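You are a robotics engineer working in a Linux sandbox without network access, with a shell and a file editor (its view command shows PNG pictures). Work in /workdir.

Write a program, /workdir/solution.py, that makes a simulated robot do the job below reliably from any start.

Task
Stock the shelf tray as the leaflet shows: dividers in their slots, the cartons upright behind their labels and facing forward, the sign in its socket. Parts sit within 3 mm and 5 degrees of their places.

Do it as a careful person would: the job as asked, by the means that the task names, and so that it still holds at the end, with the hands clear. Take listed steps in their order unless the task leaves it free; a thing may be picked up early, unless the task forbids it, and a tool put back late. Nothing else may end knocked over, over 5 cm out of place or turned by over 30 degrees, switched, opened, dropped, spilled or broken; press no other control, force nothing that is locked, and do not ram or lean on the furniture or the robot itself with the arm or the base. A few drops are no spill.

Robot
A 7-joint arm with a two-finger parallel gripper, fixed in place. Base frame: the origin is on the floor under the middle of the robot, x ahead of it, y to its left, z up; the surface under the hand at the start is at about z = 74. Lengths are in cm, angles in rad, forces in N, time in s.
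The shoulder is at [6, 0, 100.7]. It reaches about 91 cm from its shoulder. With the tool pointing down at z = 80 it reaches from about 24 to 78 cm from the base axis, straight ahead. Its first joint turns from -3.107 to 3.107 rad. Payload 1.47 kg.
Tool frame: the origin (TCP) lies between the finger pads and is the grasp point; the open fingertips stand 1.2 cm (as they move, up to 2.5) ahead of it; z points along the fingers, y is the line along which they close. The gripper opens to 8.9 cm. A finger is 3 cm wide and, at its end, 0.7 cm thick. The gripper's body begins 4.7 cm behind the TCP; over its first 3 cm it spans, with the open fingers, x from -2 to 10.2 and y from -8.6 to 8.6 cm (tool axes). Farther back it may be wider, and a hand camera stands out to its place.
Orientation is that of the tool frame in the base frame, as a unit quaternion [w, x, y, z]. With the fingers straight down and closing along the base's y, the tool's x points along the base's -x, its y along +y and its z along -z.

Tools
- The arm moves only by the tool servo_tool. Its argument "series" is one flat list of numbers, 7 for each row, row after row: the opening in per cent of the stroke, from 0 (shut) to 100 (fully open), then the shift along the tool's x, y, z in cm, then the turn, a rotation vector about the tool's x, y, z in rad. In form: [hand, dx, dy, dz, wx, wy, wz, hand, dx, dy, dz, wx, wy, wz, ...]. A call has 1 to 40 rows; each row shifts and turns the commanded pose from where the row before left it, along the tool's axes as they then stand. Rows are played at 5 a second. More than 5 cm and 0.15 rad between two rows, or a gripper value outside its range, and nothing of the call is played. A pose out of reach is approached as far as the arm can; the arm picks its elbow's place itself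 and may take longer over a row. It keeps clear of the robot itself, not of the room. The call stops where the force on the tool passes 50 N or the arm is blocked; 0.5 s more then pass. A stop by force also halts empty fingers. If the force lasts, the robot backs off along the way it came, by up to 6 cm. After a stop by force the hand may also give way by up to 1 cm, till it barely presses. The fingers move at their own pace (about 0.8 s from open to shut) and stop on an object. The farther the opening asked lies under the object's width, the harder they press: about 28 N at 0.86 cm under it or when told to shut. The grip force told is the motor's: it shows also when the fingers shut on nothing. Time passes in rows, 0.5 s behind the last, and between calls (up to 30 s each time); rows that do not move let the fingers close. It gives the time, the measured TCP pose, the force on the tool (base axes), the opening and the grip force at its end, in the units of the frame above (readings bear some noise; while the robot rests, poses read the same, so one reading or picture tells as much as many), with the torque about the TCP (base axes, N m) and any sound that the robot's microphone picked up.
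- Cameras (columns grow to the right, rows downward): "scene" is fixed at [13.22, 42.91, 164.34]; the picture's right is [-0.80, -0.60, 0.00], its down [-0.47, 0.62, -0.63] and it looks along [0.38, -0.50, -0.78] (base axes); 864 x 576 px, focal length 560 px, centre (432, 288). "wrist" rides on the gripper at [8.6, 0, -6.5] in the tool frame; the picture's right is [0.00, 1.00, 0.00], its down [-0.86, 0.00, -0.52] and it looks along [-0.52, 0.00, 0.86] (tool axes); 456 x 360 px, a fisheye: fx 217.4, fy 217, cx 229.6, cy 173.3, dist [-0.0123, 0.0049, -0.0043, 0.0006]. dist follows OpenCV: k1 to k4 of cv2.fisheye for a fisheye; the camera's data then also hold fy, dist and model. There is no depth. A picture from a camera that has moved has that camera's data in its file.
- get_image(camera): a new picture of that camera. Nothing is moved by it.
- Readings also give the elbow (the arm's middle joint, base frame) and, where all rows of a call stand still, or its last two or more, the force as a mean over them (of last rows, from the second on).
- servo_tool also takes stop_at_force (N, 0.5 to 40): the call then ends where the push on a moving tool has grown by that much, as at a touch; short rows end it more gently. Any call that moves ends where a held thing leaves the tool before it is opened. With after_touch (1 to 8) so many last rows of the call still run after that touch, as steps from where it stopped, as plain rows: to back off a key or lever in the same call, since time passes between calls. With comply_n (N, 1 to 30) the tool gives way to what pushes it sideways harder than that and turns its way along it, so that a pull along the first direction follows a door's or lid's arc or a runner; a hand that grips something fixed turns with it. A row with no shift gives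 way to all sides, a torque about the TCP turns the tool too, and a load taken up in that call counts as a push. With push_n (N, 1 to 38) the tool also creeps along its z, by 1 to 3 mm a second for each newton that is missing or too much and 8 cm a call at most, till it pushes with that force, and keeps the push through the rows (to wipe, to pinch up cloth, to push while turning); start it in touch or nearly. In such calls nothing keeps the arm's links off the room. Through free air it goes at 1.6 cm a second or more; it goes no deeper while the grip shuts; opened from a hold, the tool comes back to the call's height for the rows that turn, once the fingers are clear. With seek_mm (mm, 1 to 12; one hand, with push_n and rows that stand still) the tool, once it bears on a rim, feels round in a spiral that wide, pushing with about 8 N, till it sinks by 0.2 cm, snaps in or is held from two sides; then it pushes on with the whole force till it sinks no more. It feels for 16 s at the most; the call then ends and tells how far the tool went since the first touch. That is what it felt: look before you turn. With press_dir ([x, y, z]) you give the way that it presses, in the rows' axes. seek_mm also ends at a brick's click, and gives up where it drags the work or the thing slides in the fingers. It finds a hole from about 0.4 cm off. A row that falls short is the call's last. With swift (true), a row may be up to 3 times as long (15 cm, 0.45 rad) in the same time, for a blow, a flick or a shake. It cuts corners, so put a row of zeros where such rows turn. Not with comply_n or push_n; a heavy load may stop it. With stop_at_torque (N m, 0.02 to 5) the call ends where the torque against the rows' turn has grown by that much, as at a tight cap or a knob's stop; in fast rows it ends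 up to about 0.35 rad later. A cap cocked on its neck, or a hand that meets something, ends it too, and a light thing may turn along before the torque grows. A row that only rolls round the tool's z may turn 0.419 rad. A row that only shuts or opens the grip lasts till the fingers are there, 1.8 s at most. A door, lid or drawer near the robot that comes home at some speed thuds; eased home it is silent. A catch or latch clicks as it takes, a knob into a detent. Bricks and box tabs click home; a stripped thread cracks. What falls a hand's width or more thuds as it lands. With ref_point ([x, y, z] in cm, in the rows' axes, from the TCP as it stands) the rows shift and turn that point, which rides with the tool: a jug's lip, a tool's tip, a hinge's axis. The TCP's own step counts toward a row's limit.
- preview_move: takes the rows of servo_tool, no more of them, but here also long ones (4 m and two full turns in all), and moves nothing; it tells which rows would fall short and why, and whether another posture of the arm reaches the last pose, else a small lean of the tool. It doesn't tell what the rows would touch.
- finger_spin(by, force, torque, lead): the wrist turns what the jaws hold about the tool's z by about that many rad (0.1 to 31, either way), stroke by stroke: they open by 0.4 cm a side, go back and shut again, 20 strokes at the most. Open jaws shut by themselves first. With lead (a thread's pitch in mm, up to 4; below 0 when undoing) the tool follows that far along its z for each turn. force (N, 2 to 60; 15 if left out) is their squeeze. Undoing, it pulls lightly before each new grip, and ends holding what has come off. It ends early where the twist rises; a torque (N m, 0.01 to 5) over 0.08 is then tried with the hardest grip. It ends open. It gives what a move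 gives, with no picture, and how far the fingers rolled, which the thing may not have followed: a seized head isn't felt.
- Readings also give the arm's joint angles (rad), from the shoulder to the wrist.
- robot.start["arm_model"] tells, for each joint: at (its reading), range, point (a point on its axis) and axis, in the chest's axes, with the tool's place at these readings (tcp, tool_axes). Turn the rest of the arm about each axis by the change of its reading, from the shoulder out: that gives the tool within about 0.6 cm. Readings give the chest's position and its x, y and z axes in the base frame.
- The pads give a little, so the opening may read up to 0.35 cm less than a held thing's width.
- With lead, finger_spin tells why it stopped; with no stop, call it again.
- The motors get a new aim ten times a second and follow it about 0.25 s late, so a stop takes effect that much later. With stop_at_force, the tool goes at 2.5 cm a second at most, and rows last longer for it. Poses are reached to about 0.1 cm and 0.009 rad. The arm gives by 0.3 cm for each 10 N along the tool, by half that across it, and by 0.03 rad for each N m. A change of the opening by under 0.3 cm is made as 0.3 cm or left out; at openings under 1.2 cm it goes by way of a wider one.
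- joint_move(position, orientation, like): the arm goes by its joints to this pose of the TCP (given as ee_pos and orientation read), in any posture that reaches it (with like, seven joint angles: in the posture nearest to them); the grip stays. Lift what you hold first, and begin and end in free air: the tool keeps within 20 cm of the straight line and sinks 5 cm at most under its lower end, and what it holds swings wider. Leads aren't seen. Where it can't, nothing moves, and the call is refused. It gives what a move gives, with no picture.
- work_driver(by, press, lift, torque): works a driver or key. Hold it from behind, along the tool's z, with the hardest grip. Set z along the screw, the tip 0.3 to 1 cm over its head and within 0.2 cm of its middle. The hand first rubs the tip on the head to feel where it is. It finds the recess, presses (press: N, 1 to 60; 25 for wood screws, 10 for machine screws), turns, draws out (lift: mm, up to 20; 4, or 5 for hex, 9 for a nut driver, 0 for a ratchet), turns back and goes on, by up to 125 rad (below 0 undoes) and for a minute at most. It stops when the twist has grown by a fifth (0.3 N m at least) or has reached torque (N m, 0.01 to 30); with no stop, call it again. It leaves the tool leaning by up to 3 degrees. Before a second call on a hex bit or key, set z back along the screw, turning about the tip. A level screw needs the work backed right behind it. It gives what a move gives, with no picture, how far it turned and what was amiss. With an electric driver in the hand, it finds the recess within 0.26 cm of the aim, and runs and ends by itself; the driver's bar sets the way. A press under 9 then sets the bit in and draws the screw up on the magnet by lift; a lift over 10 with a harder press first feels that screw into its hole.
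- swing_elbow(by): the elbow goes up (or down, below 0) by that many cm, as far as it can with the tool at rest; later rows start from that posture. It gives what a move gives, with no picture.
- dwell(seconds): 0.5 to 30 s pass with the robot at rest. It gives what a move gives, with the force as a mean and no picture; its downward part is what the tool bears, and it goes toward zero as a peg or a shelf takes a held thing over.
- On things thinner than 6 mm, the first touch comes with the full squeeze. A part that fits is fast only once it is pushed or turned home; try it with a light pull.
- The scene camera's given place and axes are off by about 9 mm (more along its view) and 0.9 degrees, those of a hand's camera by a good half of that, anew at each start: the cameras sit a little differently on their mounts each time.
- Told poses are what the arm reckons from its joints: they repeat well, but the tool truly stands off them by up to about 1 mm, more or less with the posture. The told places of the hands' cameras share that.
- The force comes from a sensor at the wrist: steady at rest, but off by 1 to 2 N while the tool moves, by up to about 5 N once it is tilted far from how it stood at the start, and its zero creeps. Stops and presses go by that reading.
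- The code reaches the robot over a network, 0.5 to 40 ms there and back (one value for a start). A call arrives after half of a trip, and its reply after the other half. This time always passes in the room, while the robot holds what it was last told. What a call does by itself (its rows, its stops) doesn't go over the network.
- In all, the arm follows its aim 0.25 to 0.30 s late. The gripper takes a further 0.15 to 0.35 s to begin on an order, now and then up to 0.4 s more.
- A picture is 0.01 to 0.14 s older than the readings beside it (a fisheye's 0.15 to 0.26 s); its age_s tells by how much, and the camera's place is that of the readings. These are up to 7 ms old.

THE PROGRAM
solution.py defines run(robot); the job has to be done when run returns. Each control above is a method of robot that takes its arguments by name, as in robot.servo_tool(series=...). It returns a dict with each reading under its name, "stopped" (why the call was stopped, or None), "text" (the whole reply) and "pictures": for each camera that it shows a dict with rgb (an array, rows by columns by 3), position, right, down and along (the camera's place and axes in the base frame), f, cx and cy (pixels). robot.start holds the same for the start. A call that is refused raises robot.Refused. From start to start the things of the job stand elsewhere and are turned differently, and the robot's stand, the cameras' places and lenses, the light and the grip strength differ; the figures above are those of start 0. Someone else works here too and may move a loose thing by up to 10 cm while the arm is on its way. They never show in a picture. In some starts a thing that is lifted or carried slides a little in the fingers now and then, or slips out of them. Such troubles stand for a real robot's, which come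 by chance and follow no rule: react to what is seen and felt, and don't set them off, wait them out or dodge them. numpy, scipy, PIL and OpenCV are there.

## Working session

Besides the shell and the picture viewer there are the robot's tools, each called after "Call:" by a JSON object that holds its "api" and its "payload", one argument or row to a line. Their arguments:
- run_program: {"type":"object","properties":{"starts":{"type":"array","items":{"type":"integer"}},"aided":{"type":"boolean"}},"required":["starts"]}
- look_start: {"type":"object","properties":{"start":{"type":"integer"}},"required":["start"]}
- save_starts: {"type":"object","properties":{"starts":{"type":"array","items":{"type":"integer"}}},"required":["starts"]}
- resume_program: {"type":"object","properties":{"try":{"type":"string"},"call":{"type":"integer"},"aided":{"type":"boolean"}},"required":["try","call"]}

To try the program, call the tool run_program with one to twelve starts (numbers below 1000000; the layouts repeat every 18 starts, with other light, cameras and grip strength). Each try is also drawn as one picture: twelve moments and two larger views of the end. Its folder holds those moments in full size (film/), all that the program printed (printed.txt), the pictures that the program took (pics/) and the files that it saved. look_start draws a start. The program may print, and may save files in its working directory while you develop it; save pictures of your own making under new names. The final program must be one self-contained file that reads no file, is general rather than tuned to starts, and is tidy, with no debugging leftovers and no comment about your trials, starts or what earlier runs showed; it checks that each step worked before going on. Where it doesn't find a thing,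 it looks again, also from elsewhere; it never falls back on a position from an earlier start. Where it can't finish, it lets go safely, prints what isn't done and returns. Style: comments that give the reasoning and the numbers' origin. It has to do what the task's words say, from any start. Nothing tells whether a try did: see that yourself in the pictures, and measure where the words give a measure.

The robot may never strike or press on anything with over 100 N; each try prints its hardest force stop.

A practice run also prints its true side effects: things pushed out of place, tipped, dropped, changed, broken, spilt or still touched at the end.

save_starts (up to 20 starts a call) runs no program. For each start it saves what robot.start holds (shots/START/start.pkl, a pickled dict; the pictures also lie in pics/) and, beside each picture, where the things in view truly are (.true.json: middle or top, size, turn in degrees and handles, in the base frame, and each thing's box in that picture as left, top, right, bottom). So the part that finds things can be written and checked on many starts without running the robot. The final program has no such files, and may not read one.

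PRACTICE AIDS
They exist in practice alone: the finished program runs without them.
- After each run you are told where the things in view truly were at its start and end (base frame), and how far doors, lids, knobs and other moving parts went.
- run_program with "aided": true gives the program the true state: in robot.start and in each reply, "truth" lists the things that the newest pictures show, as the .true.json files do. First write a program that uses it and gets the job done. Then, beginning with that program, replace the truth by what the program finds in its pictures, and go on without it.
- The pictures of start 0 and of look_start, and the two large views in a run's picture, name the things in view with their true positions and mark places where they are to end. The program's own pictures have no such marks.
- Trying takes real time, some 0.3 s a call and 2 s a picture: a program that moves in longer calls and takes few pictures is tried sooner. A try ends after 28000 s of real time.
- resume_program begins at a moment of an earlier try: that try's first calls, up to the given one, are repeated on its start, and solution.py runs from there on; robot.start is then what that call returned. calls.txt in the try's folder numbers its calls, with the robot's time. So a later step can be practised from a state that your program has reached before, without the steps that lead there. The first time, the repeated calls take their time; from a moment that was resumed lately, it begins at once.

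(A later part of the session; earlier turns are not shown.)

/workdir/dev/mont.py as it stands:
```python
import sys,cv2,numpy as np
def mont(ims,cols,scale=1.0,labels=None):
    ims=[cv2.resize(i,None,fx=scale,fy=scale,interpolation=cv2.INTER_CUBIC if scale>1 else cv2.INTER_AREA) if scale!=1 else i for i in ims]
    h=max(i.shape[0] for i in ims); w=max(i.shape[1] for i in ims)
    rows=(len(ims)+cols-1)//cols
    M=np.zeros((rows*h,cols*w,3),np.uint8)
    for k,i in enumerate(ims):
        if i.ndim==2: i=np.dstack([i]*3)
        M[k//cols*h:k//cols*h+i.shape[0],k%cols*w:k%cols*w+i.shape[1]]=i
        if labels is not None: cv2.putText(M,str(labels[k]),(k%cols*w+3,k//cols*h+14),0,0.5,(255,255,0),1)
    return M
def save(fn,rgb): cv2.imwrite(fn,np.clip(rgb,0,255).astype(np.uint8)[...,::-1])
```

```bash
cd /workdir && cat src/g_job.py
```

```text
# --------------------------------------------------------------------- job

Hold = namedtuple("Hold", "thing grasp T origin")  # T: the thing in the tool frame; origin: where it stood


class Job:
    def __init__(self, robot):
        self.arm = Arm(robot)
        self.scene = Scene(self.arm)
        self.planner = Planner(self.scene)
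        self.hold = None

    def goals(self, kind):
        return [self.scene.tray.T @ P for P in places(kind)]

    def review(self, thing, within):
        """Note whether a thing sits in one of its places; the task allows 3 mm and 5 degrees."""
        thing.home = None
        for number, goal in enumerate(self.goals(thing.kind)):
            for G in alike(thing.kind, goal):
                shift, turn = apart(thing.T, G)
                if shift < within and turn < 3.5 * DEG and thing.faced:
                    thing.home = number
        return thing.home is not None

    def open_places(self, kind):
        taken = {t.home for t in self.scene.parts if t.kind is kind}
        return [n for n in range(kind.count) if n not in taken]

    def is_holding(self):
        """The pads give by up to 0.35 cm; without the thing they close by 0.9, or shut."""
        hold = self.hold
        if hold:
            hold.thing.T = self.arm.tool @ hold.T
            if abs(self.arm.opening - hold.grasp.width) > min(0.45, 0.75 * hold.grasp.width):
                self.scene.lose(hold.thing)
                self.hold = None
        return self.hold is not None

    def take(self, move):
        """Look at the thing from just over it, go in, and grip; False if it needs a new plan."""
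        arm, scene, thing, grasp = self.arm, self.scene, move.thing, move.grasp
        planned = thing.T
        arm.grip(move.opening)
        arm.travel(backed(thing.T @ grasp.T, grasp.standoff), scene.boxes())
        view = scene.look()
        if not scene.confirm(thing, [view]):
            raise Trouble(f"the {thing.kind.name} is not where it was")
        scene.check_round(view, thing.xy, thing)
        shift, turn = apart(planned, thing.T)
        if shift > 0.4 or turn > 4 * DEG:
            return False
        pick, thing.home = thing.T @ grasp.T, None
        arm.steer(backed(pick, grasp.standoff - 2), min(0.15, (move.opening - grasp.width) / 6))
        if arm.feel(pick) > 0.3:
            arm.back_off(grasp.standoff)
            raise Trouble(f"the fingers met something on their way to the {thing.kind.name}")
        arm.grip(grasp.width - 0.9)  # from 0.86 under the width on they press with full force
        # The pads centre it and turn it square to themselves.
        held = screw(unscrew(inv(arm.tool) @ pick) * (1, 0, 1, 0, 1, 0)) @ inv(grasp.T)
        self.hold = Hold(thing, grasp, held, thing.T)
        if not self.is_holding():
            arm.grip(move.opening)
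            arm.back_off(grasp.standoff)
            raise Trouble(f"the {thing.kind.name} is not between the fingers")
        return True

    def lower(self, goal):
        """Let the held thing down until it stands; where a rim catches it, move it off the rim."""
        arm, hold, kind = self.arm, self.hold, self.hold.thing.kind
        foot, target = hold.T[:3, 3], goal @ inv(hold.T)
        rim = 1.8 if kind is SIGN else 2.6  # of the socket and of the slots, over the tray's floor

        def height():
            return arm.tool[2, 3] - target[2, 3]

        arm.steer(raised(target, height()), 0.1, foot)
        free = arm.wrench
        # The joints' play shows anew after a long way, so the aim is set again just before it counts.
        if not arm.feel(raised(target, 0.8 if kind in CARTONS else rim + 0.8)):
            arm.steer(raised(target, height()), 0.05, foot)
            arm.feel(raised(target, -0.5))
        for _ in range(9):
            if not self.is_holding():
                raise Trouble(f"the {kind.name} slipped out")
            if height() < 0.3:
                return
            force, torque = arm.press(free)
            if force[2] < BEARS:  # a chamfer has led it in; the arm gives about 0.02 cm per N
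                target = pose(*(arm.tool[:2, 3] - target[:2, 3] + 0.02 * force[:2])) @ target
            elif height() < rim - 0.45 or not self.scene.in_tray(goal[:2, 3]) or self.stands_at(goal):
                return  # it had slid down in the fingers, and so it met the floor early
            else:
                target = pose(*0.15 * self.way_off(force, torque)) @ target
                arm.follow([raised(arm.aim, 1)] * 2)
                arm.steer(raised(target, height()), 0.05, foot)
            arm.feel(raised(target, -0.5))
        raise Trouble(f"the {kind.name} does not go down to its place")

    def stands_at(self, goal):
        """Does the held thing look more like standing at the goal than like hanging where it should?"""
        thing, view = self.hold.thing, self.scene.look()
        fits = [fit_edges(thing.kind, on_table(Thing(thing.kind, T)), 3, [view], self.scene.boxes(thing))
                for T in (goal, thing.T)]
        (seen, standing), (_, hanging) = fits
        return standing > max(0.62, hanging + 0.1) and apart(seen, goal)[0] < 0.5

    def way_off(self, force, torque):
        """The level direction that takes the held thing off what pushes it so.

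        A chamfer pushes the right way by itself; of a flat rim, the torque tells on which side it is.
        """
        foot = self.arm.tool[:3, :3] @ self.hold.T[:3, 3]
        side = np.cross((0, 0, 1), torque - np.cross(foot, force)) / (self.hold.thing.kind.size[0] / 2)
        way = (force - side)[:2]
        return way / (np.linalg.norm(way) + 1e-9)

    def put(self, goal):
        """Carry the held thing over the goal, set it down and look how it stands."""
        arm, scene, hold = self.arm, self.scene, self.hold
        thing = hold.thing
        obstacles = join(scene.boxes(thing), GROUND)
        # On the way it may slide down in the fingers by a centimetre or two.
        hover = next(raised(goal, h) for h in np.arange(5.0, 40)
                     if gap(carry_boxes(raised(goal, h), thing.kind.boxes), obstacles) >= 2.5)
        arm.travel(hover @ inv(hold.T), obstacles, carry_boxes(hold.T, thing.kind.boxes), 2.4)
        view = scene.look()
        if not self.is_holding():
            raise Trouble(f"the {thing.kind.name} slipped out")
        scene.check_round(view, goal[:2, 3], thing)
        if scene.in_tray(goal[:2, 3]) and scene.has_moved(scene.tray, view, 150, 0.5):
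            raise Trouble("the tray is not where it was")
        self.lower(goal)
        slid = apart(arm.tool @ hold.T, goal)[0] > 0.4
        thing.T = goal
        self.let_go()
        # From straight above, a divider that is askew in its slot looks much like a seated one.
        views = [scene.look()]
        if slid or not scene.confirm(thing, views) or not self.review(thing, 0.2):
            if not scene.confirm(thing, views + scene.round_about(thing.xy)):
                raise Trouble(f"the {thing.kind.name} does not stand where it was put")
            self.review(thing, 0.23)

    def let_go(self):
        hold, self.hold = self.hold, None
        opening, _ = widest(self.arm.tool, hold.grasp.width, self.scene.boxes(hold.thing))
        self.arm.grip(max(opening, 1.6))  # under 1.2 the fingers would open wider first
        self.arm.back_off(hold.grasp.standoff + 1)

    def free_hand(self):
        """After a trouble, set down what is still held: where it came from, or on a free spot."""
        for attempt in range(3):
            if self.is_holding():
                back = attempt == 0 and not self.scene.in_tray(self.hold.origin[:2, 3])
                goal = self.planner.refuge(self.hold, [self.hold.origin] * back)
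                try:
                    if goal is not None:
                        self.put(goal)
                except Trouble as trouble:
                    print(trouble)
        if self.is_holding():  # at least it is not dropped
            self.arm.feel(raised(self.arm.aim, TABLE - self.arm.aim[2, 3]))
            if self.is_holding():
                self.let_go()

    def carry_out(self, plan):
        """Make the move that `plan` gives; it is asked again if a closer look changes things."""
        for _ in range(6):
            move = plan()
            if move is None:
                break
            thing, pick, taken = move.thing, move.thing.T @ move.grasp.T, False
            if not thing.faced and self.scene.in_tray(move.goal[:2, 3]):
                self.scene.find_front(thing)
                continue
            try:
                if taken := self.take(move):
                    return self.put(move.goal)
            except Trouble:
                slipped = taken and not self.is_holding() and thing not in self.scene.parts
                if not slipped:  # a slip is not the plan's fault
                    self.planner.failed.append(pick)
                raise
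        raise Trouble("a planned move could not be made")

    def step(self, kind):
        """Make the next move toward having this kind of part in its places. What has fallen comes first."""
        planner, numbers = self.planner, self.open_places(kind)
        loose = [t for t in self.scene.parts if t.home is None]
        things = [t for t in loose if t.kind is kind]
        if kind in CARTONS and len(numbers) > 1:
            numbers = [n for n in numbers if n < 2]
        goals = [A for n in numbers for A in alike(kind, self.goals(kind)[n])]
        wishes = [(functools.partial(planner.set_up, t), [t], t.boxes) for t in loose if not t.upright]
        if things:
            zone = join(boxes_of(things), swept(kind.boxes, goals))
            wishes.append((functools.partial(planner.toward, things, goals), things, zone))
        for plan, keep, zone in wishes:
            blockers = planner.clearing(plan, zone, keep)
            if blockers is not None:
                for blocker in blockers:
                    self.carry_out(functools.partial(planner.aside, blocker, zone))
                return self.carry_out(plan)
        raise Trouble(f"no way was found to place the {kind.name}" if things else f"one {kind.name} was not found")

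    def do(self):
        """Work in the leaflet's order. After any trouble, and at the end, the table is looked over.

        A kind of part is given up after eight troubles with no good move between them.
        """
        troubles, known, checked = dict.fromkeys(PARTS, 0), False, False
        for _ in range(120):  # 18 moves if all goes well
            kind = next((k for k in PARTS if self.open_places(k) and troubles[k] < 8), None)
            try:
                if not known or not (kind or checked):
                    self.scene.survey()
                    known = checked = True
                    for thing in self.scene.parts:
                        self.review(thing, 0.27)
                elif kind:
                    checked = False
                    self.step(kind)
                    troubles[kind] = 0
                else:
                    return
            except (Trouble, self.arm.robot.Refused) as trouble:
                print(trouble)
                known = False
                troubles[kind or SIGN] += 1
                self.free_hand()
                if sum(troubles.values()) > 20:
                    return


def run(robot):
    job = Job(robot)
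    try:
        job.do()
        job.arm.follow(job.arm.joints.over(job.arm.aim, HIGH))
    except (Trouble, robot.Refused) as trouble:
        print(trouble)
    for kind in PARTS:
        if job.open_places(kind):
            print(f"Not done: {len(job.open_places(kind))} x {kind.name} not in place.")
```

```bash
cd /workdir && cat src/c_vision.py
```

```text
# ------------------------------------------------------------------ vision

def sample(image, uv, how=cv2.INTER_LINEAR):
    flat = uv.reshape(-1, 2).astype(np.float32)
    rows = -(-len(flat) // 1024)  # cv2.remap takes no very long rows
    grid = np.resize(flat, (max(rows, 1), 1024, 2))
    values = cv2.remap(image, grid[..., 0], grid[..., 1], how)
    return values.reshape(-1, *image.shape[2:])[:len(flat)].reshape(uv.shape[:-1] + image.shape[2:])


def level_grid(x0, x1, y0, y1, z, step):
    x, y = np.meshgrid(np.arange(x0, x1, step), np.arange(y0, y1, step), indexing="ij")
    return np.dstack([x, y, np.full_like(x, z)])


class View:
    """A picture of the hand's fisheye camera, with the pose it was taken from."""

    def __init__(self, picture, tool, opening, mount):
        self.picture, self.tool = picture, tool
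        self.told = np.eye(4)
        axes = np.array([picture[k] for k in ("right", "down", "along")]).T
        self.told[:3, :3] = Rotation.from_matrix(axes).as_matrix()
        # The picture's own place is told up to 2 mm off the tool's, by which the arm is steered.
        self.told[:3, 3] = apply(tool, CAMERA)
        self.remount(mount)
        self.hand = carry_boxes(tool, hand_boxes(opening, camera=False)[:-1])
        rgb = picture["rgb"].astype(np.float32)
        rows, columns = np.indices(rgb.shape[:2])
        # The image circle ends near 1.07 focal lengths; the rim is dark and soft.
        usable = np.hypot(columns - picture["cx"], rows - picture["cy"]) < 1.02 * picture["f"]
        self.usable = np.pad(usable[5:-5, 5:-5], 5).astype(np.float32)
        # The table fills most of the work area, so the median there is its colour.
        spots = level_grid(28, 80, -60, 60, TABLE, 1.5).reshape(-1, 3)
        seen = sample(rgb, self.project(spots[self.sees(spots)]))
        self.ratio = rgb / np.median(seen if len(seen) > 50 else rgb[usable], axis=0)
        self.shades, self.grains = shades(self.ratio), {}

    def remount(self, mount):
        """`mount`: how the camera truly sits, as a screw from its told pose."""
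        camera = self.told @ screw(mount)
        self.eye, self.axes = camera[:3, 3], camera[:3, :3]

    def project(self, points):
        p, local = self.picture, (points - self.eye) @ self.axes
        off = np.hypot(local[..., 0], local[..., 1]) + 1e-9
        angle = np.arctan2(off, local[..., 2])
        bent = angle * np.polyval([*p["dist"][::-1], 1], np.minimum(angle, 1.3) ** 2)
        return local[..., :2] * (bent / off)[..., None] * (p["f"], p["fy"]) + (p["cx"], p["cy"])

    def sees(self, points, others=join()):
        ok = sample(self.usable, self.project(points)) > 0.99
        ok[ok] = ~screened(points[ok], self.eye, join(self.hand, others), 0.15)
        return ok

    def edges_of(self, kind, T, others):
        """The model's edge points in sight: indices, pixels, directions across."""
        points = apply(T, kind.points)
        index = np.flatnonzero(self.sees(points, others))
        index = index[~screened(points[index], self.eye, carry_boxes(T, kind.boxes), -0.06)]
        uv = self.project(points[index])
        way = self.project(points[index] + 0.01 * kind.ways[index] @ T[:3, :3].T) - uv
        way /= np.linalg.norm(way, axis=1, keepdims=True) + 1e-12
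        return index, uv, way[:, ::-1] * (-1, 1)

    def grain(self, blur):
        """On the picture's edges, faint and strong alike, a unit vector at twice their normal's angle."""
        if blur not in self.grains:
            smooth = cv2.GaussianBlur(self.ratio, (0, 0), 1.0)
            gx, gy = (cv2.Sobel(smooth, -1, *d, scale=1 / 8) for d in ((1, 0), (0, 1)))
            xx, xy, yy = (gx * gx).sum(2), (gx * gy).sum(2), (gy * gy).sum(2)
            weight = self.usable / (cv2.dilate(xx + yy, np.ones((5, 5))) + 0.03 ** 2)
            self.grains[blur] = cv2.GaussianBlur(np.dstack([(xx - yy) * weight, 2 * xy * weight]), (0, 0), blur)
        return self.grains[blur]

    def support(self, points, ways, blur):
        """1 where an edge of the picture runs through the point that way, -1 where one crosses it."""
        uv = self.project(points)
        way, grain = self.project(points + 0.01 * ways) - uv, sample(self.grain(blur), uv)
        x, y = way[..., 0], way[..., 1]
        return (grain[..., 0] * (y * y - x * x) - grain[..., 1] * 2 * x * y) / (x * x + y * y + 1e-12)

    def contrast(self, uv, across, reach):
        """Colour change per pixel on lines across edges, in quarter pixel steps."""
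        steps = np.arange(-reach - 2, reach + 2.1, 0.25)
        along = across[:, ::-1] * (1, -1)
        lines = uv[:, None] + across[:, None] * steps[:, None]
        colour = sum(sample(self.ratio, lines + k * along[:, None], cv2.INTER_CUBIC)
                     for k in (-1.5, -0.5, 0.5, 1.5))
        return steps, np.linalg.norm(gaussian_filter1d(colour, 2.5, axis=1, order=1), axis=2)

    def snap(self, uv, across, reach):
        """How far across each point a clear edge lies; nan where there is none."""
        if len(uv) == 0:
            return np.zeros(0)
        steps, change = self.contrast(uv, across, reach)
        left, middle, right = change[:, :-2], change[:, 1:-1], change[:, 2:]
        steps = steps[1:-1]
        # Grain changes the colour by some 0.02 per pixel.
        peaks = middle * ((middle >= left) & (middle > right) & (middle > 0.04) & (abs(steps) <= reach))
        best = (peaks * np.exp(-(steps / reach) ** 2)).argmax(1)
        a, b, c, peak = (v[np.arange(len(uv)), best] for v in (left, middle, right, peaks))
        shift = steps[best] + 0.125 * (a - c) / np.minimum(a - 2 * b + c, -1e-9)
        return np.where(peak > 0, shift, np.nan)


def gather_edges(view, kind, T, others, reach):
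    """Pairs of model points and the picture's edges next to them."""
    index, uv, across = view.edges_of(kind, T, others)
    shift = view.snap(uv, across, reach)
    ok = ~np.isnan(shift)
    return kind.points[index[ok]], (uv + across * shift[:, None])[ok], across[ok], len(index)


def edge_misfit(T, views, found):
    return np.concatenate([((view.project(apply(T, points)) - uv) * across).sum(1)
                           for view, (points, uv, across, _) in zip(views, found)])


def refine(misfit, x, doubt, width):
    """Least squares that discounts misfits over `width` pixels and expects x within its `doubt`."""
    def residuals(x):
        off = misfit(x)
        return np.r_[np.sign(off) * width * np.sqrt(np.log1p((off / width) ** 2)), x / doubt]

    return least_squares(residuals, x, x_scale=np.minimum(doubt, 1), max_nfev=10).x


def borne_out(misfits, found):
    """The share of the edge points in sight that have an edge of the picture within 0.8 pixels.

    Fewer than 20 points to a picture may match by chance, so they are taken as a share of 20.
    """
    return (abs(misfits) < 0.8).sum() / max(sum(in_sight for *_, in_sight in found), 20 * len(found), 1)


def fit_edges(kind, place, free, views, others, reaches=(4, 2.5, 1.5)):
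    """Fit the pose `place(x)` to the pictures; x are `free` numbers, each expected within about 1.

    Gives the pose and the share of the model's edges that the pictures bear out.
    """
    x = np.zeros(free)
    for reach in reaches:
        found = [gather_edges(v, kind, place(x), others, reach) for v in views]
        x = refine(lambda x, found=found: edge_misfit(place(x), views, found), x, np.ones(free), reach / 3)
    return place(x), borne_out(edge_misfit(place(x), views, found), found)


def on_table(thing):
    """Poses near the thing's own that keep it resting: shift and turn (by 10 cm of arc)."""
    spot = pose(*thing.xy, yaw=heading(thing.T))
    rest = inv(spot) @ thing.T
    return lambda x: spot @ screw([x[0], x[1], 0, 0, 0, x[2] / 10]) @ rest


def anyhow(kind, T):
    """Poses near T, shifted and turned in any way about the thing's middle."""
    middle, back = T @ kind.middle, inv(kind.middle)
    return lambda x: middle @ screw(x * (1, 1, 1, 0.15, 0.15, 0.15)) @ back


def laid(kind, T):
    """A fitted pose without its errors in height and tilt, where the thing rests on the table."""
    for stand in kind.stands:
        spot = T @ inv(stand)
        level = pose(*spot[:2, 3], TABLE, heading(spot))
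        shift, turn = apart(spot, level)
        if shift < 0.35 and turn < 2.5 * DEG:
            return level @ stand
    afloat = lowest(carry_boxes(T, kind.boxes)) - TABLE
    return raised(T, -afloat) if abs(afloat) < 0.3 else T


def edge_score(kind, poses, views, others, blur):
    """For each of many poses that lie close together: how well its edges meet those in the pictures."""
    turns, score = poses[:, :3, :3].transpose(0, 2, 1), np.zeros(len(poses))
    for view in views:
        index = view.edges_of(kind, poses[len(poses) // 2], others)[0]
        points = kind.points[index] @ turns + poses[:, None, :3, 3]
        score += (view.support(points, kind.ways[index] @ turns, blur) - 0.15).sum(1)  # 0.15 is chance
    return score


def similarity(product, seen, wanted):
    """A correlation that also marks down a pattern much fainter than the wanted one."""
    return product / np.sqrt((np.maximum(seen, 0) + 0.1 * wanted) * wanted / 1.1)


def candidates(kind, views, count):
    """Likely poses: the paint is sought in the views' mean picture of its plane.

    What lies in that plane comes out sharp there, all else is smeared.
    """
    paint = kind.paint
    step = 0.3 if paint.radius < 10 else 0.5
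    grid = level_grid(15, 100, -75, 75, TABLE + paint.height, step)
    points = grid.reshape(-1, 3)
    total, weights = np.zeros((len(points), 3)), np.zeros(len(points))
    for view in views:
        way = view.eye - points
        steep = way[:, 2] / np.linalg.norm(way, axis=1)
        ok = steep > 0.55
        ok[ok] = view.sees(points[ok])
        total[ok] += sample(view.shades, view.project(points[ok])) * steep[ok, None] ** 4
        weights[ok] += steep[ok] ** 4
    seen = (total / (weights[:, None] + 1e-9)).reshape(grid.shape).astype(np.float32)
    unseen = (weights == 0).reshape(grid.shape[:2]).astype(np.float32)
    energy = (seen ** 2).sum(2)
    n = int(paint.radius / step) + 1
    x, y = np.meshgrid(*[np.arange(-n, n + 1) * step] * 2, indexing="ij")
    best, best_yaw = np.zeros(energy.shape), np.zeros(energy.shape)
    for yaw in np.arange(-paint.turn / 2, paint.turn / 2, 2 * step / paint.radius):
        c, s = np.cos(yaw), np.sin(yaw)
        colour, weight = paint.template(c * x + s * y, c * y - s * x)
        weight /= weight.sum()
        wanted = shades(colour)
        wanted[..., 0] -= (weight * wanted[..., 0]).sum()
        product = sum(cv2.filter2D(seen[..., k], -1, weight * wanted[..., k]) for k in range(3))
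        spread = cv2.filter2D(energy, -1, weight) - cv2.filter2D(seen[..., 0], -1, weight) ** 2
        score = similarity(product, spread, (weight * (wanted ** 2).sum(2)).sum())
        best_yaw[score > best] = yaw
        best = np.maximum(best, score)
    best[cv2.dilate(unseen, np.ones((9, 9))) > 0] = 0
    i, j = np.nonzero((best == maximum_filter(best, int(3 / step))) & (best > 0.3))
    order = np.argsort(-best[i, j])[:count]
    return [Thing(kind, pose(*grid[a, b, :2], TABLE, best_yaw[a, b])) for a, b in zip(i[order], j[order])]


def views_of(points, views, count):
    """The nearest views that have these points in sight."""
    views = [v for v in views if v.sees(points).mean() > 0.4]
    return sorted(views, key=lambda v: np.linalg.norm(v.eye - points.mean(0)))[:count]


def near_views(thing, views, count=4):
    return views_of(apply(thing.T, thing.kind.points), views, count)


def settle(thing, views, others, count=4):
    """Refit a resting thing; gives the share of its edges that are borne out.

    That is over 0.55 where the thing is, and under 0.45 where it is not.
    """
    views = near_views(thing, views, count)
    if not views:
        return 0.0
    place = on_table(thing)
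    T, share = fit_edges(thing.kind, place, 3, views, others)
    if share < 0.7 or max(thing.kind.size[:2]) > 8:  # a long thing matches well even if off along itself
        spans = [np.arange(-7, 8) if size > 8 or not thing.upright else np.arange(-3, 4)
                 for size in thing.kind.size[:2]] + [np.arange(-3, 4)]
        starts = 0.3 * np.array(list(itertools.product(*spans)))
        start = starts[edge_score(thing.kind, np.array([place(x) for x in starts]), views, others, 1.5).argmax()]
        wide = fit_edges(thing.kind, lambda x: place(start + x), 3, views, others)
        T, share = wide if wide[1] > share + 0.02 else (T, share)
    thing.T = T
    return share


def calibrate(tray, views, others, mount):
    """Fit the camera's seat on the hand together with the tray's pose.

    The tray stands still while the hand turns, which shows the seat's error. Views from
    two heights tell a shift from a tilt, and the known table height fixes the rest.
    """
    place, x = on_table(tray), np.r_[0, 0, 0, mount]
    doubt = np.array([30, 30, 30, 0.5, 0.5, 0.8, 0.01, 0.01, 0.01])  # told errors: 5 mm, 0.5 degrees
    for reach in (10, 10, 7, 5, 3, 2, 1.5):
        found = [gather_edges(v, TRAY, place(x), others, reach) for v in views]

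        def misfit(x):
            for view in views:
                view.remount(x[3:])
            return edge_misfit(place(x), views, found)

        # A wide search pairs many points wrongly, so it is given less say.
        x = refine(misfit, x, doubt / reach ** 1.5, reach / 3)
        off = misfit(x)
    tray.T = place(x)
    return x[3:], borne_out(off, found)


def find_leaflet(tray, views):
    """Seek the board behind the tray by its white margin on the darker table."""
    rim = [(y, 0, 0, 1) for y in range(-18, 19, 4)]
    rim += [(21 * s, z, -s, 0) for s in (-1, 1) for z in range(2, 20, 4)]
    trials = np.array([tray.T @ pose(x, y, 0, yaw * DEG) for x in np.arange(12, 34, 1.0)
                       for y in np.arange(-18, 19, 1.5) for yaw in range(-36, 37, 3)])
    score = np.zeros(len(trials))
    for view in views:
        sides = []
        for inward in (0.9, -1.5):
            points = apply(BOARD, [(0, y + inward * dy, z + inward * dz) for y, z, dy, dz in rim])
            uv = view.project(points @ trials[:, :3, :3].transpose(0, 2, 1) + trials[:, None, :3, 3])
            clear = (sample(view.usable, uv) > 0.99) & (uv[..., 1] < view.picture["cy"] + 25)  # over the fingers
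            sides.append(np.where(clear, sample(view.shades[..., 0].copy(), uv), np.nan))
        score += np.nansum(np.tanh((sides[0] - sides[1]) / 0.3), axis=1)
    leaflet = Thing(LEAFLET, trials[score.argmax()])
    leaflet.T, share = fit_edges(LEAFLET, on_table(leaflet), 3, views, join(), (9, 6, 4, 2))
    return leaflet, share


def orient(carton, views, others):
    """Of the eight ways in which a carton can fill its outline, the one that its print bears out.

    Gives that pose, how well the print then agrees (1 at best), and its lead over the next way.
    """
    kind, trials = carton.kind, []
    for yaw, roll in itertools.product(np.arange(4) * np.pi / 2, (0, np.pi)):
        T = carton.T @ kind.middle @ pose(yaw=yaw, roll=roll) @ inv(kind.middle)
        points, outward, sums = apply(T, kind.skin), kind.outward @ T[:3, :3].T, np.full(3, 1e-6)
        for view in views:
            way = view.eye - points
            frontal = (way * outward).sum(1) / np.linalg.norm(way, axis=1)
            ok = frontal > 0.2
            ok[ok] = view.sees(points[ok], others)
            seen, wanted = tints(sample(view.ratio, view.project(points[ok]))), kind.tints[ok]
            sums += [frontal[ok] @ (a * b).sum(1) for a, b in ((seen, wanted), (seen, seen), (wanted, wanted))]
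        # Glare pales the print, so a third of its full hue already speaks for it.
        trials.append((sums[0] - sums[2] / 3, similarity(*sums), T))
    (best, agreement, T), (second, _, _) = sorted(trials, key=lambda trial: -trial[0])[:2]
    return T, agreement, best - second


def stray_lines(views, things, xy):
    """Straight edges round a spot that no known thing explains, as pairs of points; the surest first.

    A line in one picture leaves the heights of its two ends open. The other pictures decide them.
    """
    known, lines = boxes_of(things), []
    grid = level_grid(xy[0] - 20, xy[0] + 20, xy[1] - 20, xy[1] + 20, TABLE + 5, 0.12).astype(np.float32)
    along = np.linspace(0.05, 0.95, 12)[:, None]
    heights = TABLE + np.mgrid[0.3:18:0.3, 0.3:18:0.3].reshape(2, -1, 1)
    views = [v for v in views if v.sees(grid[::40, ::40].reshape(-1, 3)).mean() > 0.2]
    views = sorted(views, key=lambda v: np.linalg.norm(v.eye[:2] - xy))[:10]
    for view in views[:4]:
        flat = sample(view.ratio.min(2), view.project(grid))  # free of the fisheye's bend
        segments = cv2.createLineSegmentDetector().detect((130 * flat).clip(0, 255).astype(np.uint8))[0]
        explained = np.zeros_like(view.usable)
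        for thing in things:
            for u, v in view.edges_of(thing.kind, thing.T, boxes_of(things, thing))[1].round().astype(int):
                cv2.circle(explained, (int(u), int(v)), 3, 1, -1)
        for ends in [] if segments is None else sample(grid, segments.reshape(-1, 2, 2)):
            points = ends[0] + along * (ends[1] - ends[0])
            if np.linalg.norm(ends[1] - ends[0]) < 3.5 or not view.sees(points).all():
                continue
            if sample(explained, view.project(points)).mean() > 0.8:
                continue
            a, b = view.eye + (ends - view.eye)[:, None] * (heights - view.eye[2]) / (TABLE + 5 - view.eye[2])
            length = np.linalg.norm(b - a, axis=1)
            points, ways = a[:, None] + along * (b - a)[:, None], (b - a)[:, None]
            score = sum(v.support(points, ways, 0.8).mean(1).clip(0) ** 2 for v in views if v is not view)
            score = score * (length < 17)  # no part has a longer edge
            k = score.argmax()
            if inside(points[k], known, 0.4).mean() < 0.5 and points[k, :, 2].max() > TABLE + 0.7:
                lines.append((score[k] * min(length[k], 9), a[k], b[k]))
    return [line[1:] for line in sorted(lines, key=lambda line: -line[0])]


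def hang(kind, line, views, others):
    """The two best poses that have one of the thing's long edges on this line."""
    frame, trials = line_frame(*line), []
    for spine, roll in itertools.product(kind.spines, range(0, 360, 8)):
        spare = np.linalg.norm(spine[1] - spine[0]) - np.linalg.norm(line[1] - line[0])
        rolled = pose(roll=roll * DEG) @ inv(line_frame(*spine))
        play = abs(spare) / 2 + 0.5
        poses = np.array([frame @ pose(x) @ rolled for x in np.arange(-play, play + 0.1, 0.3)])
        if spare > -1 and max(lowest(carry_boxes(T, kind.boxes)) for T in poses[[0, -1]]) > TABLE - 1:
            score = edge_score(kind, poses, views, others, 0.8)
            trials.append((score.max(), poses[score.argmax()]))
    return [T for _, T in sorted(trials, key=lambda trial: -trial[0])[:2]]
```

```bash
cd /workdir && cat dev/debug.py; cat runs/032_start307/printed.txt; ls runs/032_start307; wc -l runs/032_start307/calls.txt; cat build.sh; cat dev/lib.py
```

```text
# ======== development logging (never in the final file) ========
import pickle, time, traceback
np.set_printoptions(precision=2, suppress=True, linewidth=170)
_LOG = open('log.txt', 'w'); _VIEWS = []; _S = {}
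def L(*a):
    print(f"[{_S.get('n',0)} t={_S.get('t',0):.0f} cpu={time.process_time():.0f}]", *a, file=_LOG, flush=True)
def _p(T): return f"({T[0,3]:.2f},{T[1,3]:.2f},{T[2,3]:.2f} y{heading(T)/DEG:.1f} l{min(lean(T),np.pi-lean(T))/DEG:.1f})"
class _Robot:
    def __init__(s, r): s.r = r; s.start = r.start; s.Refused = r.Refused
    def __getattr__(s, name):
        f = getattr(s.r, name)
        def g(**k):
            r = f(**k); _S['n'] = _S.get('n', 0) + 1; _S['t'] = r.get('t') or _S.get('t', 0)
            if r.get('truth'): _S['truth'] = r['truth']
            if name != 'get_image': _S['last'] = r
            if name == 'swing_elbow': L('   swing', r['ee_pos'], np.array(r['joint angles']), r['stopped'])
            if name == 'servo_tool':
                L('   servo', len(k['series']) // 7, 'F' if 'stop_at_force' in k else '', r['ee_pos'], 'f', r['ft_force'], 'g', r['grip_width'], r['grip_force'], 'q', np.array(r['joint angles']), (r['stopped'] or '')[:70], 'SOUND' + r['text'].split('sound')[1][:60] if 'sound' in r['text'] else '')
            return r
        return g
def _wrap(cls, name, before=None, after=None):
    f = getattr(cls, name)
    def g(*a, **k):
        if before: before(*a, **k)
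        r = f(*a, **k)
        if after: after(r, *a, **k)
        return r
    setattr(cls, name, g)
def _state(sc): return [(t.kind.name, t.T.copy(), t.home) for t in (sc.tray, sc.leaflet, *sc.parts) if t]
def _look(v, sc):
    _VIEWS.append(dict(pic=v.picture, tool=v.tool, opening=sc.arm.opening, mount=sc.mount.copy(), state=_state(sc), truth=_S.get('truth'), n=_S['n'])); _S['truth'] = None
    L('  view', len(_VIEWS) - 1)
def _err(t):
    tr = _VIEWS[-1]['truth'] or []
    c = apply(t.T, (0, 0, t.kind.size[2] / 2))
    e = [(*(c - q['centre']), wrap(heading(t.T) - (q['yaw'] + 90) * DEG) / DEG) for q in tr if t.kind.name in q['name'] and np.linalg.norm(c - q['centre']) < 3]
    return 'err' + str(np.array(e[0])) if e else ''
_wrap(Scene, 'look', after=_look)
def _rel(s, t): return f'{t.kind.name[:3]}' + (str(min(((inv(s.tray.T @ P) @ t.T)[:2, 3] for P in places(t.kind)), key=np.linalg.norm)) if s.in_tray(t.xy) and t.upright else _p(t.T))
_wrap(Scene, 'survey', after=lambda r, s: L('SURVEY', 'tray', _p(s.tray.T), 'mount', s.mount[:3], s.mount[3:] / DEG, 'missing', [k.name for k in s.missing()], '\n', *[_rel(s, t) for t in s.parts]))
_wrap(Scene, 'seat_camera', after=lambda r, s, t, v, a: L('  seat', r, len(v), _p(s.tray.T) if s.tray else '', s.mount[:3], s.mount[3:] / DEG))
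_wrap(Scene, 'lose', before=lambda s, t: L('LOST', t.kind.name, _p(t.T)))
_wrap(Scene, 'admit', after=lambda r, s, f, v: L('  admit', r, *[f'{t.kind.name[:3]} {sh:.2f}{_p(t.T)}{"*" * (t in s.parts)}' for sh, t in sorted(f, key=lambda f: -f[0])[:5]]) if s.surveys > 1 or s.missing() else 0)
_se = settle
def settle(thing, views, others, *a):
    r = _se(thing, views, others, *a)
    if len(views) == 1 or (len(views) < 7 and _S['n'] > 65) or (thing.home is not None and r < .6): L('  settle' + '*' * (len(views) > 1), thing.kind.name[:5], f'{r:.2f}', _p(thing.T), _err(thing) if len(views) == 1 else '')
    return r
_or = orient
def orient(c, views, others):
    r = _or(c, views, others)
    if len(views) == 1: L('  print', f'{r[1]:.2f} {r[2]:.1f}', 'TURNED' if apart(r[0], c.T)[1] > .1 else '')
    return r
_wrap(Job, 'take', before=lambda j, m: L('MOVE', m.thing.kind.name, _p(m.thing.T), '->', _p(inv(j.scene.tray.T) @ m.goal) if j.scene.in_tray(m.goal[:2, 3]) else 'PARK' + _p(m.goal), f'cost {m.cost:.2f} open {m.opening:.1f} grasp', _p(m.grasp.T)))
_wrap(Job, 'lower', after=lambda r, j, g: L('  lowered', (inv(g) @ j.arm.tool @ j.hold.T)[:3, 3]))
_wrap(Job, 'stands_at', after=lambda r, j, g: L('  EARLY', r, (inv(g) @ j.hold.thing.T)[:3, 3], [f'{f[0][1]:.2f}' for f in _S['fits'][-2:]], _err(j.hold.thing)))
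_wrap(Job, 'way_off', after=lambda r, j, f, t: L('  NUDGE', r))
_wrap(Arm, 'press', after=lambda r, a, f: L('  PRESS', *r))
_wrap(Arm, 'unwind', after=lambda r, a: L('  UNWOUND', a.angles))
_wrap(Job, 'put', after=lambda r, j, g: L('  placed', *[(t.home, (inv(g) @ t.T)[:2, 3]) for t in j.scene.parts if apart(t.T, g)[0] < 2]))
_fe = fit_edges
def fit_edges(kind, place, free, views, others, *a):
    r = _fe(kind, place, free, views, others, *a); _S.setdefault('fits', []).append((r, place(np.zeros(free)))); del _S['fits'][:-3]
    if kind is TRAY: L('  trayfit', len(views), f'{r[1]:.2f} {apart(r[0], place(np.zeros(free)))[0]:.2f}')
    return r
_ti = Trouble.__init__
def _tinit(s, m): L('TROUBLE', m, [f'{f[0][1]:.2f}' for f in _S.get('fits', [])[-1:]]); _ti(s, m)
Trouble.__init__ = _tinit
_run = run
def run(robot):
    try: _run(_Robot(robot))
    except Exception: L(traceback.format_exc()); print(traceback.format_exc()[-600:])
    finally:
        L('END'); pickle.dump(dict(views=_VIEWS, start={k: v for k, v in robot.start.items() if k != 'pictures'}), open('views.pkl', 'wb'))
the arm stopped: stopped in row 32: the held thing left the tool; the commanded pose is now the measured one
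the divider is not between the fingers
no way was found to place the divider
one divider was not found
no way was found to place the divider
one divider was not found
one divider was not found
no way was found to place the divider
the arm stopped: stopped in row 5: the held thing left the tool; the commanded pose is now the measured one
the arm stopped: stopped in row 7: the held thing left the tool; the commanded pose is now the measured one
the arm stopped: stopped in row 10: the held thing left the tool; the commanded pose is now the measured one
calls.txt
film
film.png
pics
printed.txt
solution.py
1656 runs/032_start307/calls.txt
#!/bin/bash
# ./build.sh [extra dev files...]  -> solution.py
cd /workdir; cat src/[a-y]_*.py "$@" > solution.py; python -m py_compile solution.py
import sys,pickle,glob,time,json
sys.path.insert(0,'/workdir/dev')
from mont import *
exec(''.join(open(f).read() for f in sorted(glob.glob('/workdir/src/[a-y]_*.py'))))
np.set_printoptions(precision=2,suppress=True,linewidth=170)
def toolT(ee):
    T=np.eye(4); q=ee[1]; T[:3,:3]=Rotation.from_quat([*q[1:],q[0]]).as_matrix(); T[:3,3]=ee[0]; return T
def oldviews(run):
    L=[p for p in pickle.load(open(f'/workdir/runs/{run}/log.pkl','rb')) if p['cam']=='wrist']
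    T={}
    for p in L:
        for t in p.get('truth') or []: T[tuple(t['centre'])]=t
    return [View(p,toolT(p['ee']),p['grip'],np.zeros(6)) for p in L],list(T.values())
def draw(v,things,k=2,hand=False):
    im=cv2.resize(v.picture['rgb'],None,fx=k,fy=k,interpolation=cv2.INTER_CUBIC)
    for t in things:
        _,uv,_=v.edges_of(t.kind,t.T,boxes_of(things,t))
        for u,w in ((uv+.5)*k-.5).round().astype(int): cv2.circle(im,(int(u),int(w)),1,(255,0,0),-1)
    if hand:
        for a,b in box_edges(v.hand):
            uv=((v.project(np.linspace(a,b,12))+.5)*k-.5).round().astype(np.int32); cv2.polylines(im,[uv],False,(0,255,0),1)
    return im
KINDS={k.name:k for k in (TRAY,LEAFLET)+PARTS}
_C={}
def load(run):
    if run not in _C: _C[run]=pickle.load(open(f'/workdir/runs/{run}/views.pkl','rb'))
    return _C[run]
def getview(run,i):
    d=load(run)['views'][i]; v=View(d['pic'],d['tool'],d['opening'],d['mount']); v.d=d
    v.things=[Thing(KINDS[n],T.copy()) for n,T,r in d['state']]; return v
def show(items,cols=3,k=1,overlay=False,fn='/workdir/pics/a.png'):
    ims=[]
    for run,i in items:
        v=getview(run,i); ims.append(draw(v,v.things if overlay else [],k)[:int(310*k)])
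    save(fn,mont(ims,cols,1,[f'{r[-7:]} {i}' for r,i in items]))
```

Call:
{"api": "run_program", "payload": {
  "starts": [307],
  "aided": true
}}

```text
start 307: the program ran to its end; ended at 1108 s after 549 calls; force stops 0; side effects: none; picture: runs/033_start307/film.png
truly, at the start (base frame, cm): shelf divider middle [35.6, 31.9, 77.0], turned -82.0 degrees; shelf divider middle [38.5, 36.1, 77.0], turned -91.0 degrees; shelf divider middle [37.1, 43.5, 77.0], turned -102.0 degrees; shelf divider middle [36.9, -9.9, 77.0], turned -99.0 degrees; shelf divider middle [35.5, -17.5, 77.0], turned -79.0 degrees; multivitamin carton middle [60.4, -12.4, 79.5], turned 47.0 degrees; multivitamin carton middle [51.0, 29.3, 79.5], turned -81.0 degrees; multivitamin carton middle [72.0, 43.4, 79.5], turned -95.0 degrees; ascorbic acid carton middle [53.2, 50.2, 79.7], turned -59.0 degrees; ascorbic acid carton middle [60.5, -22.4, 79.7], turned 9.0 degrees; ascorbic acid carton middle [51.4, -11.5, 79.7], turned -102.0 degrees; cough syrup carton middle [51.7, 40.4, 79.3], turned 17.0 degrees; cough syrup carton middle [69.6, -25.8, 79.3], turned -82.0 degrees; cough syrup carton middle [60.4, -34.1, 79.3], turned -162.0 degrees; allergy syrup carton middle [67.0, 36.0, 79.3], turned -116.0 degrees; allergy syrup carton middle [51.8, -23.6, 79.3], turned 7.0 degrees
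truly, at the end (base frame, cm): shelf divider middle [51.1, -2.8, 77.6], turned -90.0 degrees; shelf divider middle [50.9, 22.8, 77.6], turned 90.0 degrees; shelf divider middle [51.0, 10.0, 77.6], turned -90.0 degrees; shelf divider middle [51.1, 16.4, 77.6], turned -90.0 degrees; shelf divider middle [51.0, 3.6, 77.6], turned 90.0 degrees; multivitamin carton middle [45.9, 19.7, 80.1], turned -90.0 degrees; multivitamin carton middle [55.9, 19.6, 80.1], turned -90.0 degrees; multivitamin carton middle [51.0, 19.6, 80.1], turned -90.0 degrees; ascorbic acid carton middle [51.0, 13.2, 80.3], turned -90.0 degrees; ascorbic acid carton middle [56.0, 13.2, 80.3], turned -90.0 degrees; ascorbic acid carton middle [46.0, 13.2, 80.3], turned -90.0 degrees; cough syrup carton middle [46.1, 6.9, 79.9], turned -90.0 degrees; cough syrup carton middle [51.0, 6.8, 79.9], turned -90.0 degrees; cough syrup carton middle [56.0, 6.9, 79.9], turned -90.0 degrees; allergy syrup carton middle [51.0, 0.4, 79.9], turned -90.0 degrees; allergy syrup carton middle [46.0, 0.4, 79.9], turned -90.0 degrees
the arm stopped: stopped in row 9: the held thing left the tool; the commanded pose is now the measured one
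```

```bash
cd /workdir && grep -n "left the tool" runs/032_start307/calls.txt | cut -c1-200 | head; sed -n 1,5p runs/032_start307/calls.txt | cut -c1-250; awk 'NR>=120 && NR<=260' runs/032_start307/calls.txt | cut -c1-110
```

```text
1 8.6 s servo_tool
2 12.3 s servo_tool
3 13.4 s dwell
4 13.4 s get_image
5 15.8 s servo_tool
120 248.2 s servo_tool
121 249.2 s dwell
122 249.3 s get_image
123 255.2 s servo_tool
124 263.8 s servo_tool
125 271.8 s servo_tool
126 272.8 s dwell
127 272.8 s get_image
128 274.1 s servo_tool
129 278.6 s servo_tool
130 279.9 s servo_tool
131 288.8 s servo_tool
132 290.1 s servo_tool
133 291.1 s dwell
134 291.2 s get_image
135 292.0 s servo_tool
136 295.3 s servo_tool
137 296.1 s servo_tool
138 296.8 s servo_tool
139 301.8 s servo_tool
140 303.1 s servo_tool
141 304.9 s servo_tool
142 305.9 s dwell
143 305.9 s get_image
144 310.0 s servo_tool
145 313.3 s servo_tool
146 314.4 s dwell
147 314.4 s get_image
148 315.6 s servo_tool
149 320.4 s servo_tool
150 321.7 s servo_tool
151 328.4 s servo_tool
152 329.4 s dwell
153 329.4 s get_image
154 330.3 s servo_tool
155 333.7 s servo_tool
156 334.4 s servo_tool
157 338.8 s servo_tool
158 340.0 s servo_tool
159 341.7 s servo_tool
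160 342.7 s dwell
161 342.8 s get_image
162 346.3 s servo_tool
163 354.9 s servo_tool
164 356.2 s servo_tool
165 357.2 s dwell
166 357.3 s get_image
167 358.5 s servo_tool
168 364.2 s servo_tool
169 365.6 s servo_tool
170 372.9 s servo_tool
171 381.5 s servo_tool
172 382.2 s servo_tool
173 384.0 s servo_tool
174 385.0 s dwell
175 385.0 s get_image
176 387.4 s servo_tool
177 388.4 s dwell
178 388.4 s get_image
179 390.8 s servo_tool
180 391.8 s dwell
181 391.8 s get_image
182 394.2 s servo_tool
183 395.2 s dwell
184 395.2 s get_image
185 397.6 s servo_tool
186 398.6 s dwell
187 398.6 s get_image
188 400.6 s servo_tool
189 401.6 s dwell
190 401.6 s get_image
191 403.6 s servo_tool
192 404.6 s dwell
193 404.6 s get_image
194 406.6 s servo_tool
195 407.6 s dwell
196 407.6 s get_image
197 409.6 s servo_tool
198 410.6 s dwell
199 410.6 s get_image
200 412.8 s servo_tool
201 413.8 s dwell
202 413.8 s get_image
203 421.6 s servo_tool
204 422.6 s dwell
205 422.6 s get_image
206 426.2 s servo_tool
207 427.2 s dwell
208 427.2 s get_image
209 430.8 s servo_tool
210 431.8 s dwell
211 431.9 s get_image
212 435.4 s servo_tool
213 436.4 s dwell
214 436.4 s get_image
215 440.0 s servo_tool
216 441.0 s dwell
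217 441.1 s get_image
218 456.8 s servo_tool
219 460.7 s servo_tool
220 461.7 s dwell
221 461.7 s get_image
222 465.3 s servo_tool
223 466.3 s dwell
224 466.3 s get_image
225 469.9 s servo_tool
226 470.9 s dwell
227 470.9 s get_image
228 474.5 s servo_tool
229 475.5 s dwell
230 475.6 s get_image
231 479.1 s servo_tool
232 480.1 s dwell
233 480.1 s get_image
234 511.3 s servo_tool
235 519.3 s servo_tool
236 520.3 s dwell
237 520.3 s get_image
238 521.6 s servo_tool
239 526.3 s servo_tool
240 527.7 s servo_tool
241 536.5 s servo_tool
242 537.8 s servo_tool
243 538.8 s dwell
244 538.8 s get_image
245 539.6 s servo_tool
246 544.6 s servo_tool
247 545.3 s servo_tool
248 546.0 s servo_tool
249 547.9 s servo_tool
250 549.1 s servo_tool
251 550.6 s servo_tool
252 552.4 s servo_tool
253 553.4 s dwell
254 553.4 s get_image
255 561.0 s servo_tool
256 562.4 s servo_tool
257 563.4 s dwell
258 563.4 s get_image
259 567.0 s servo_tool
260 568.0 s dwell
```

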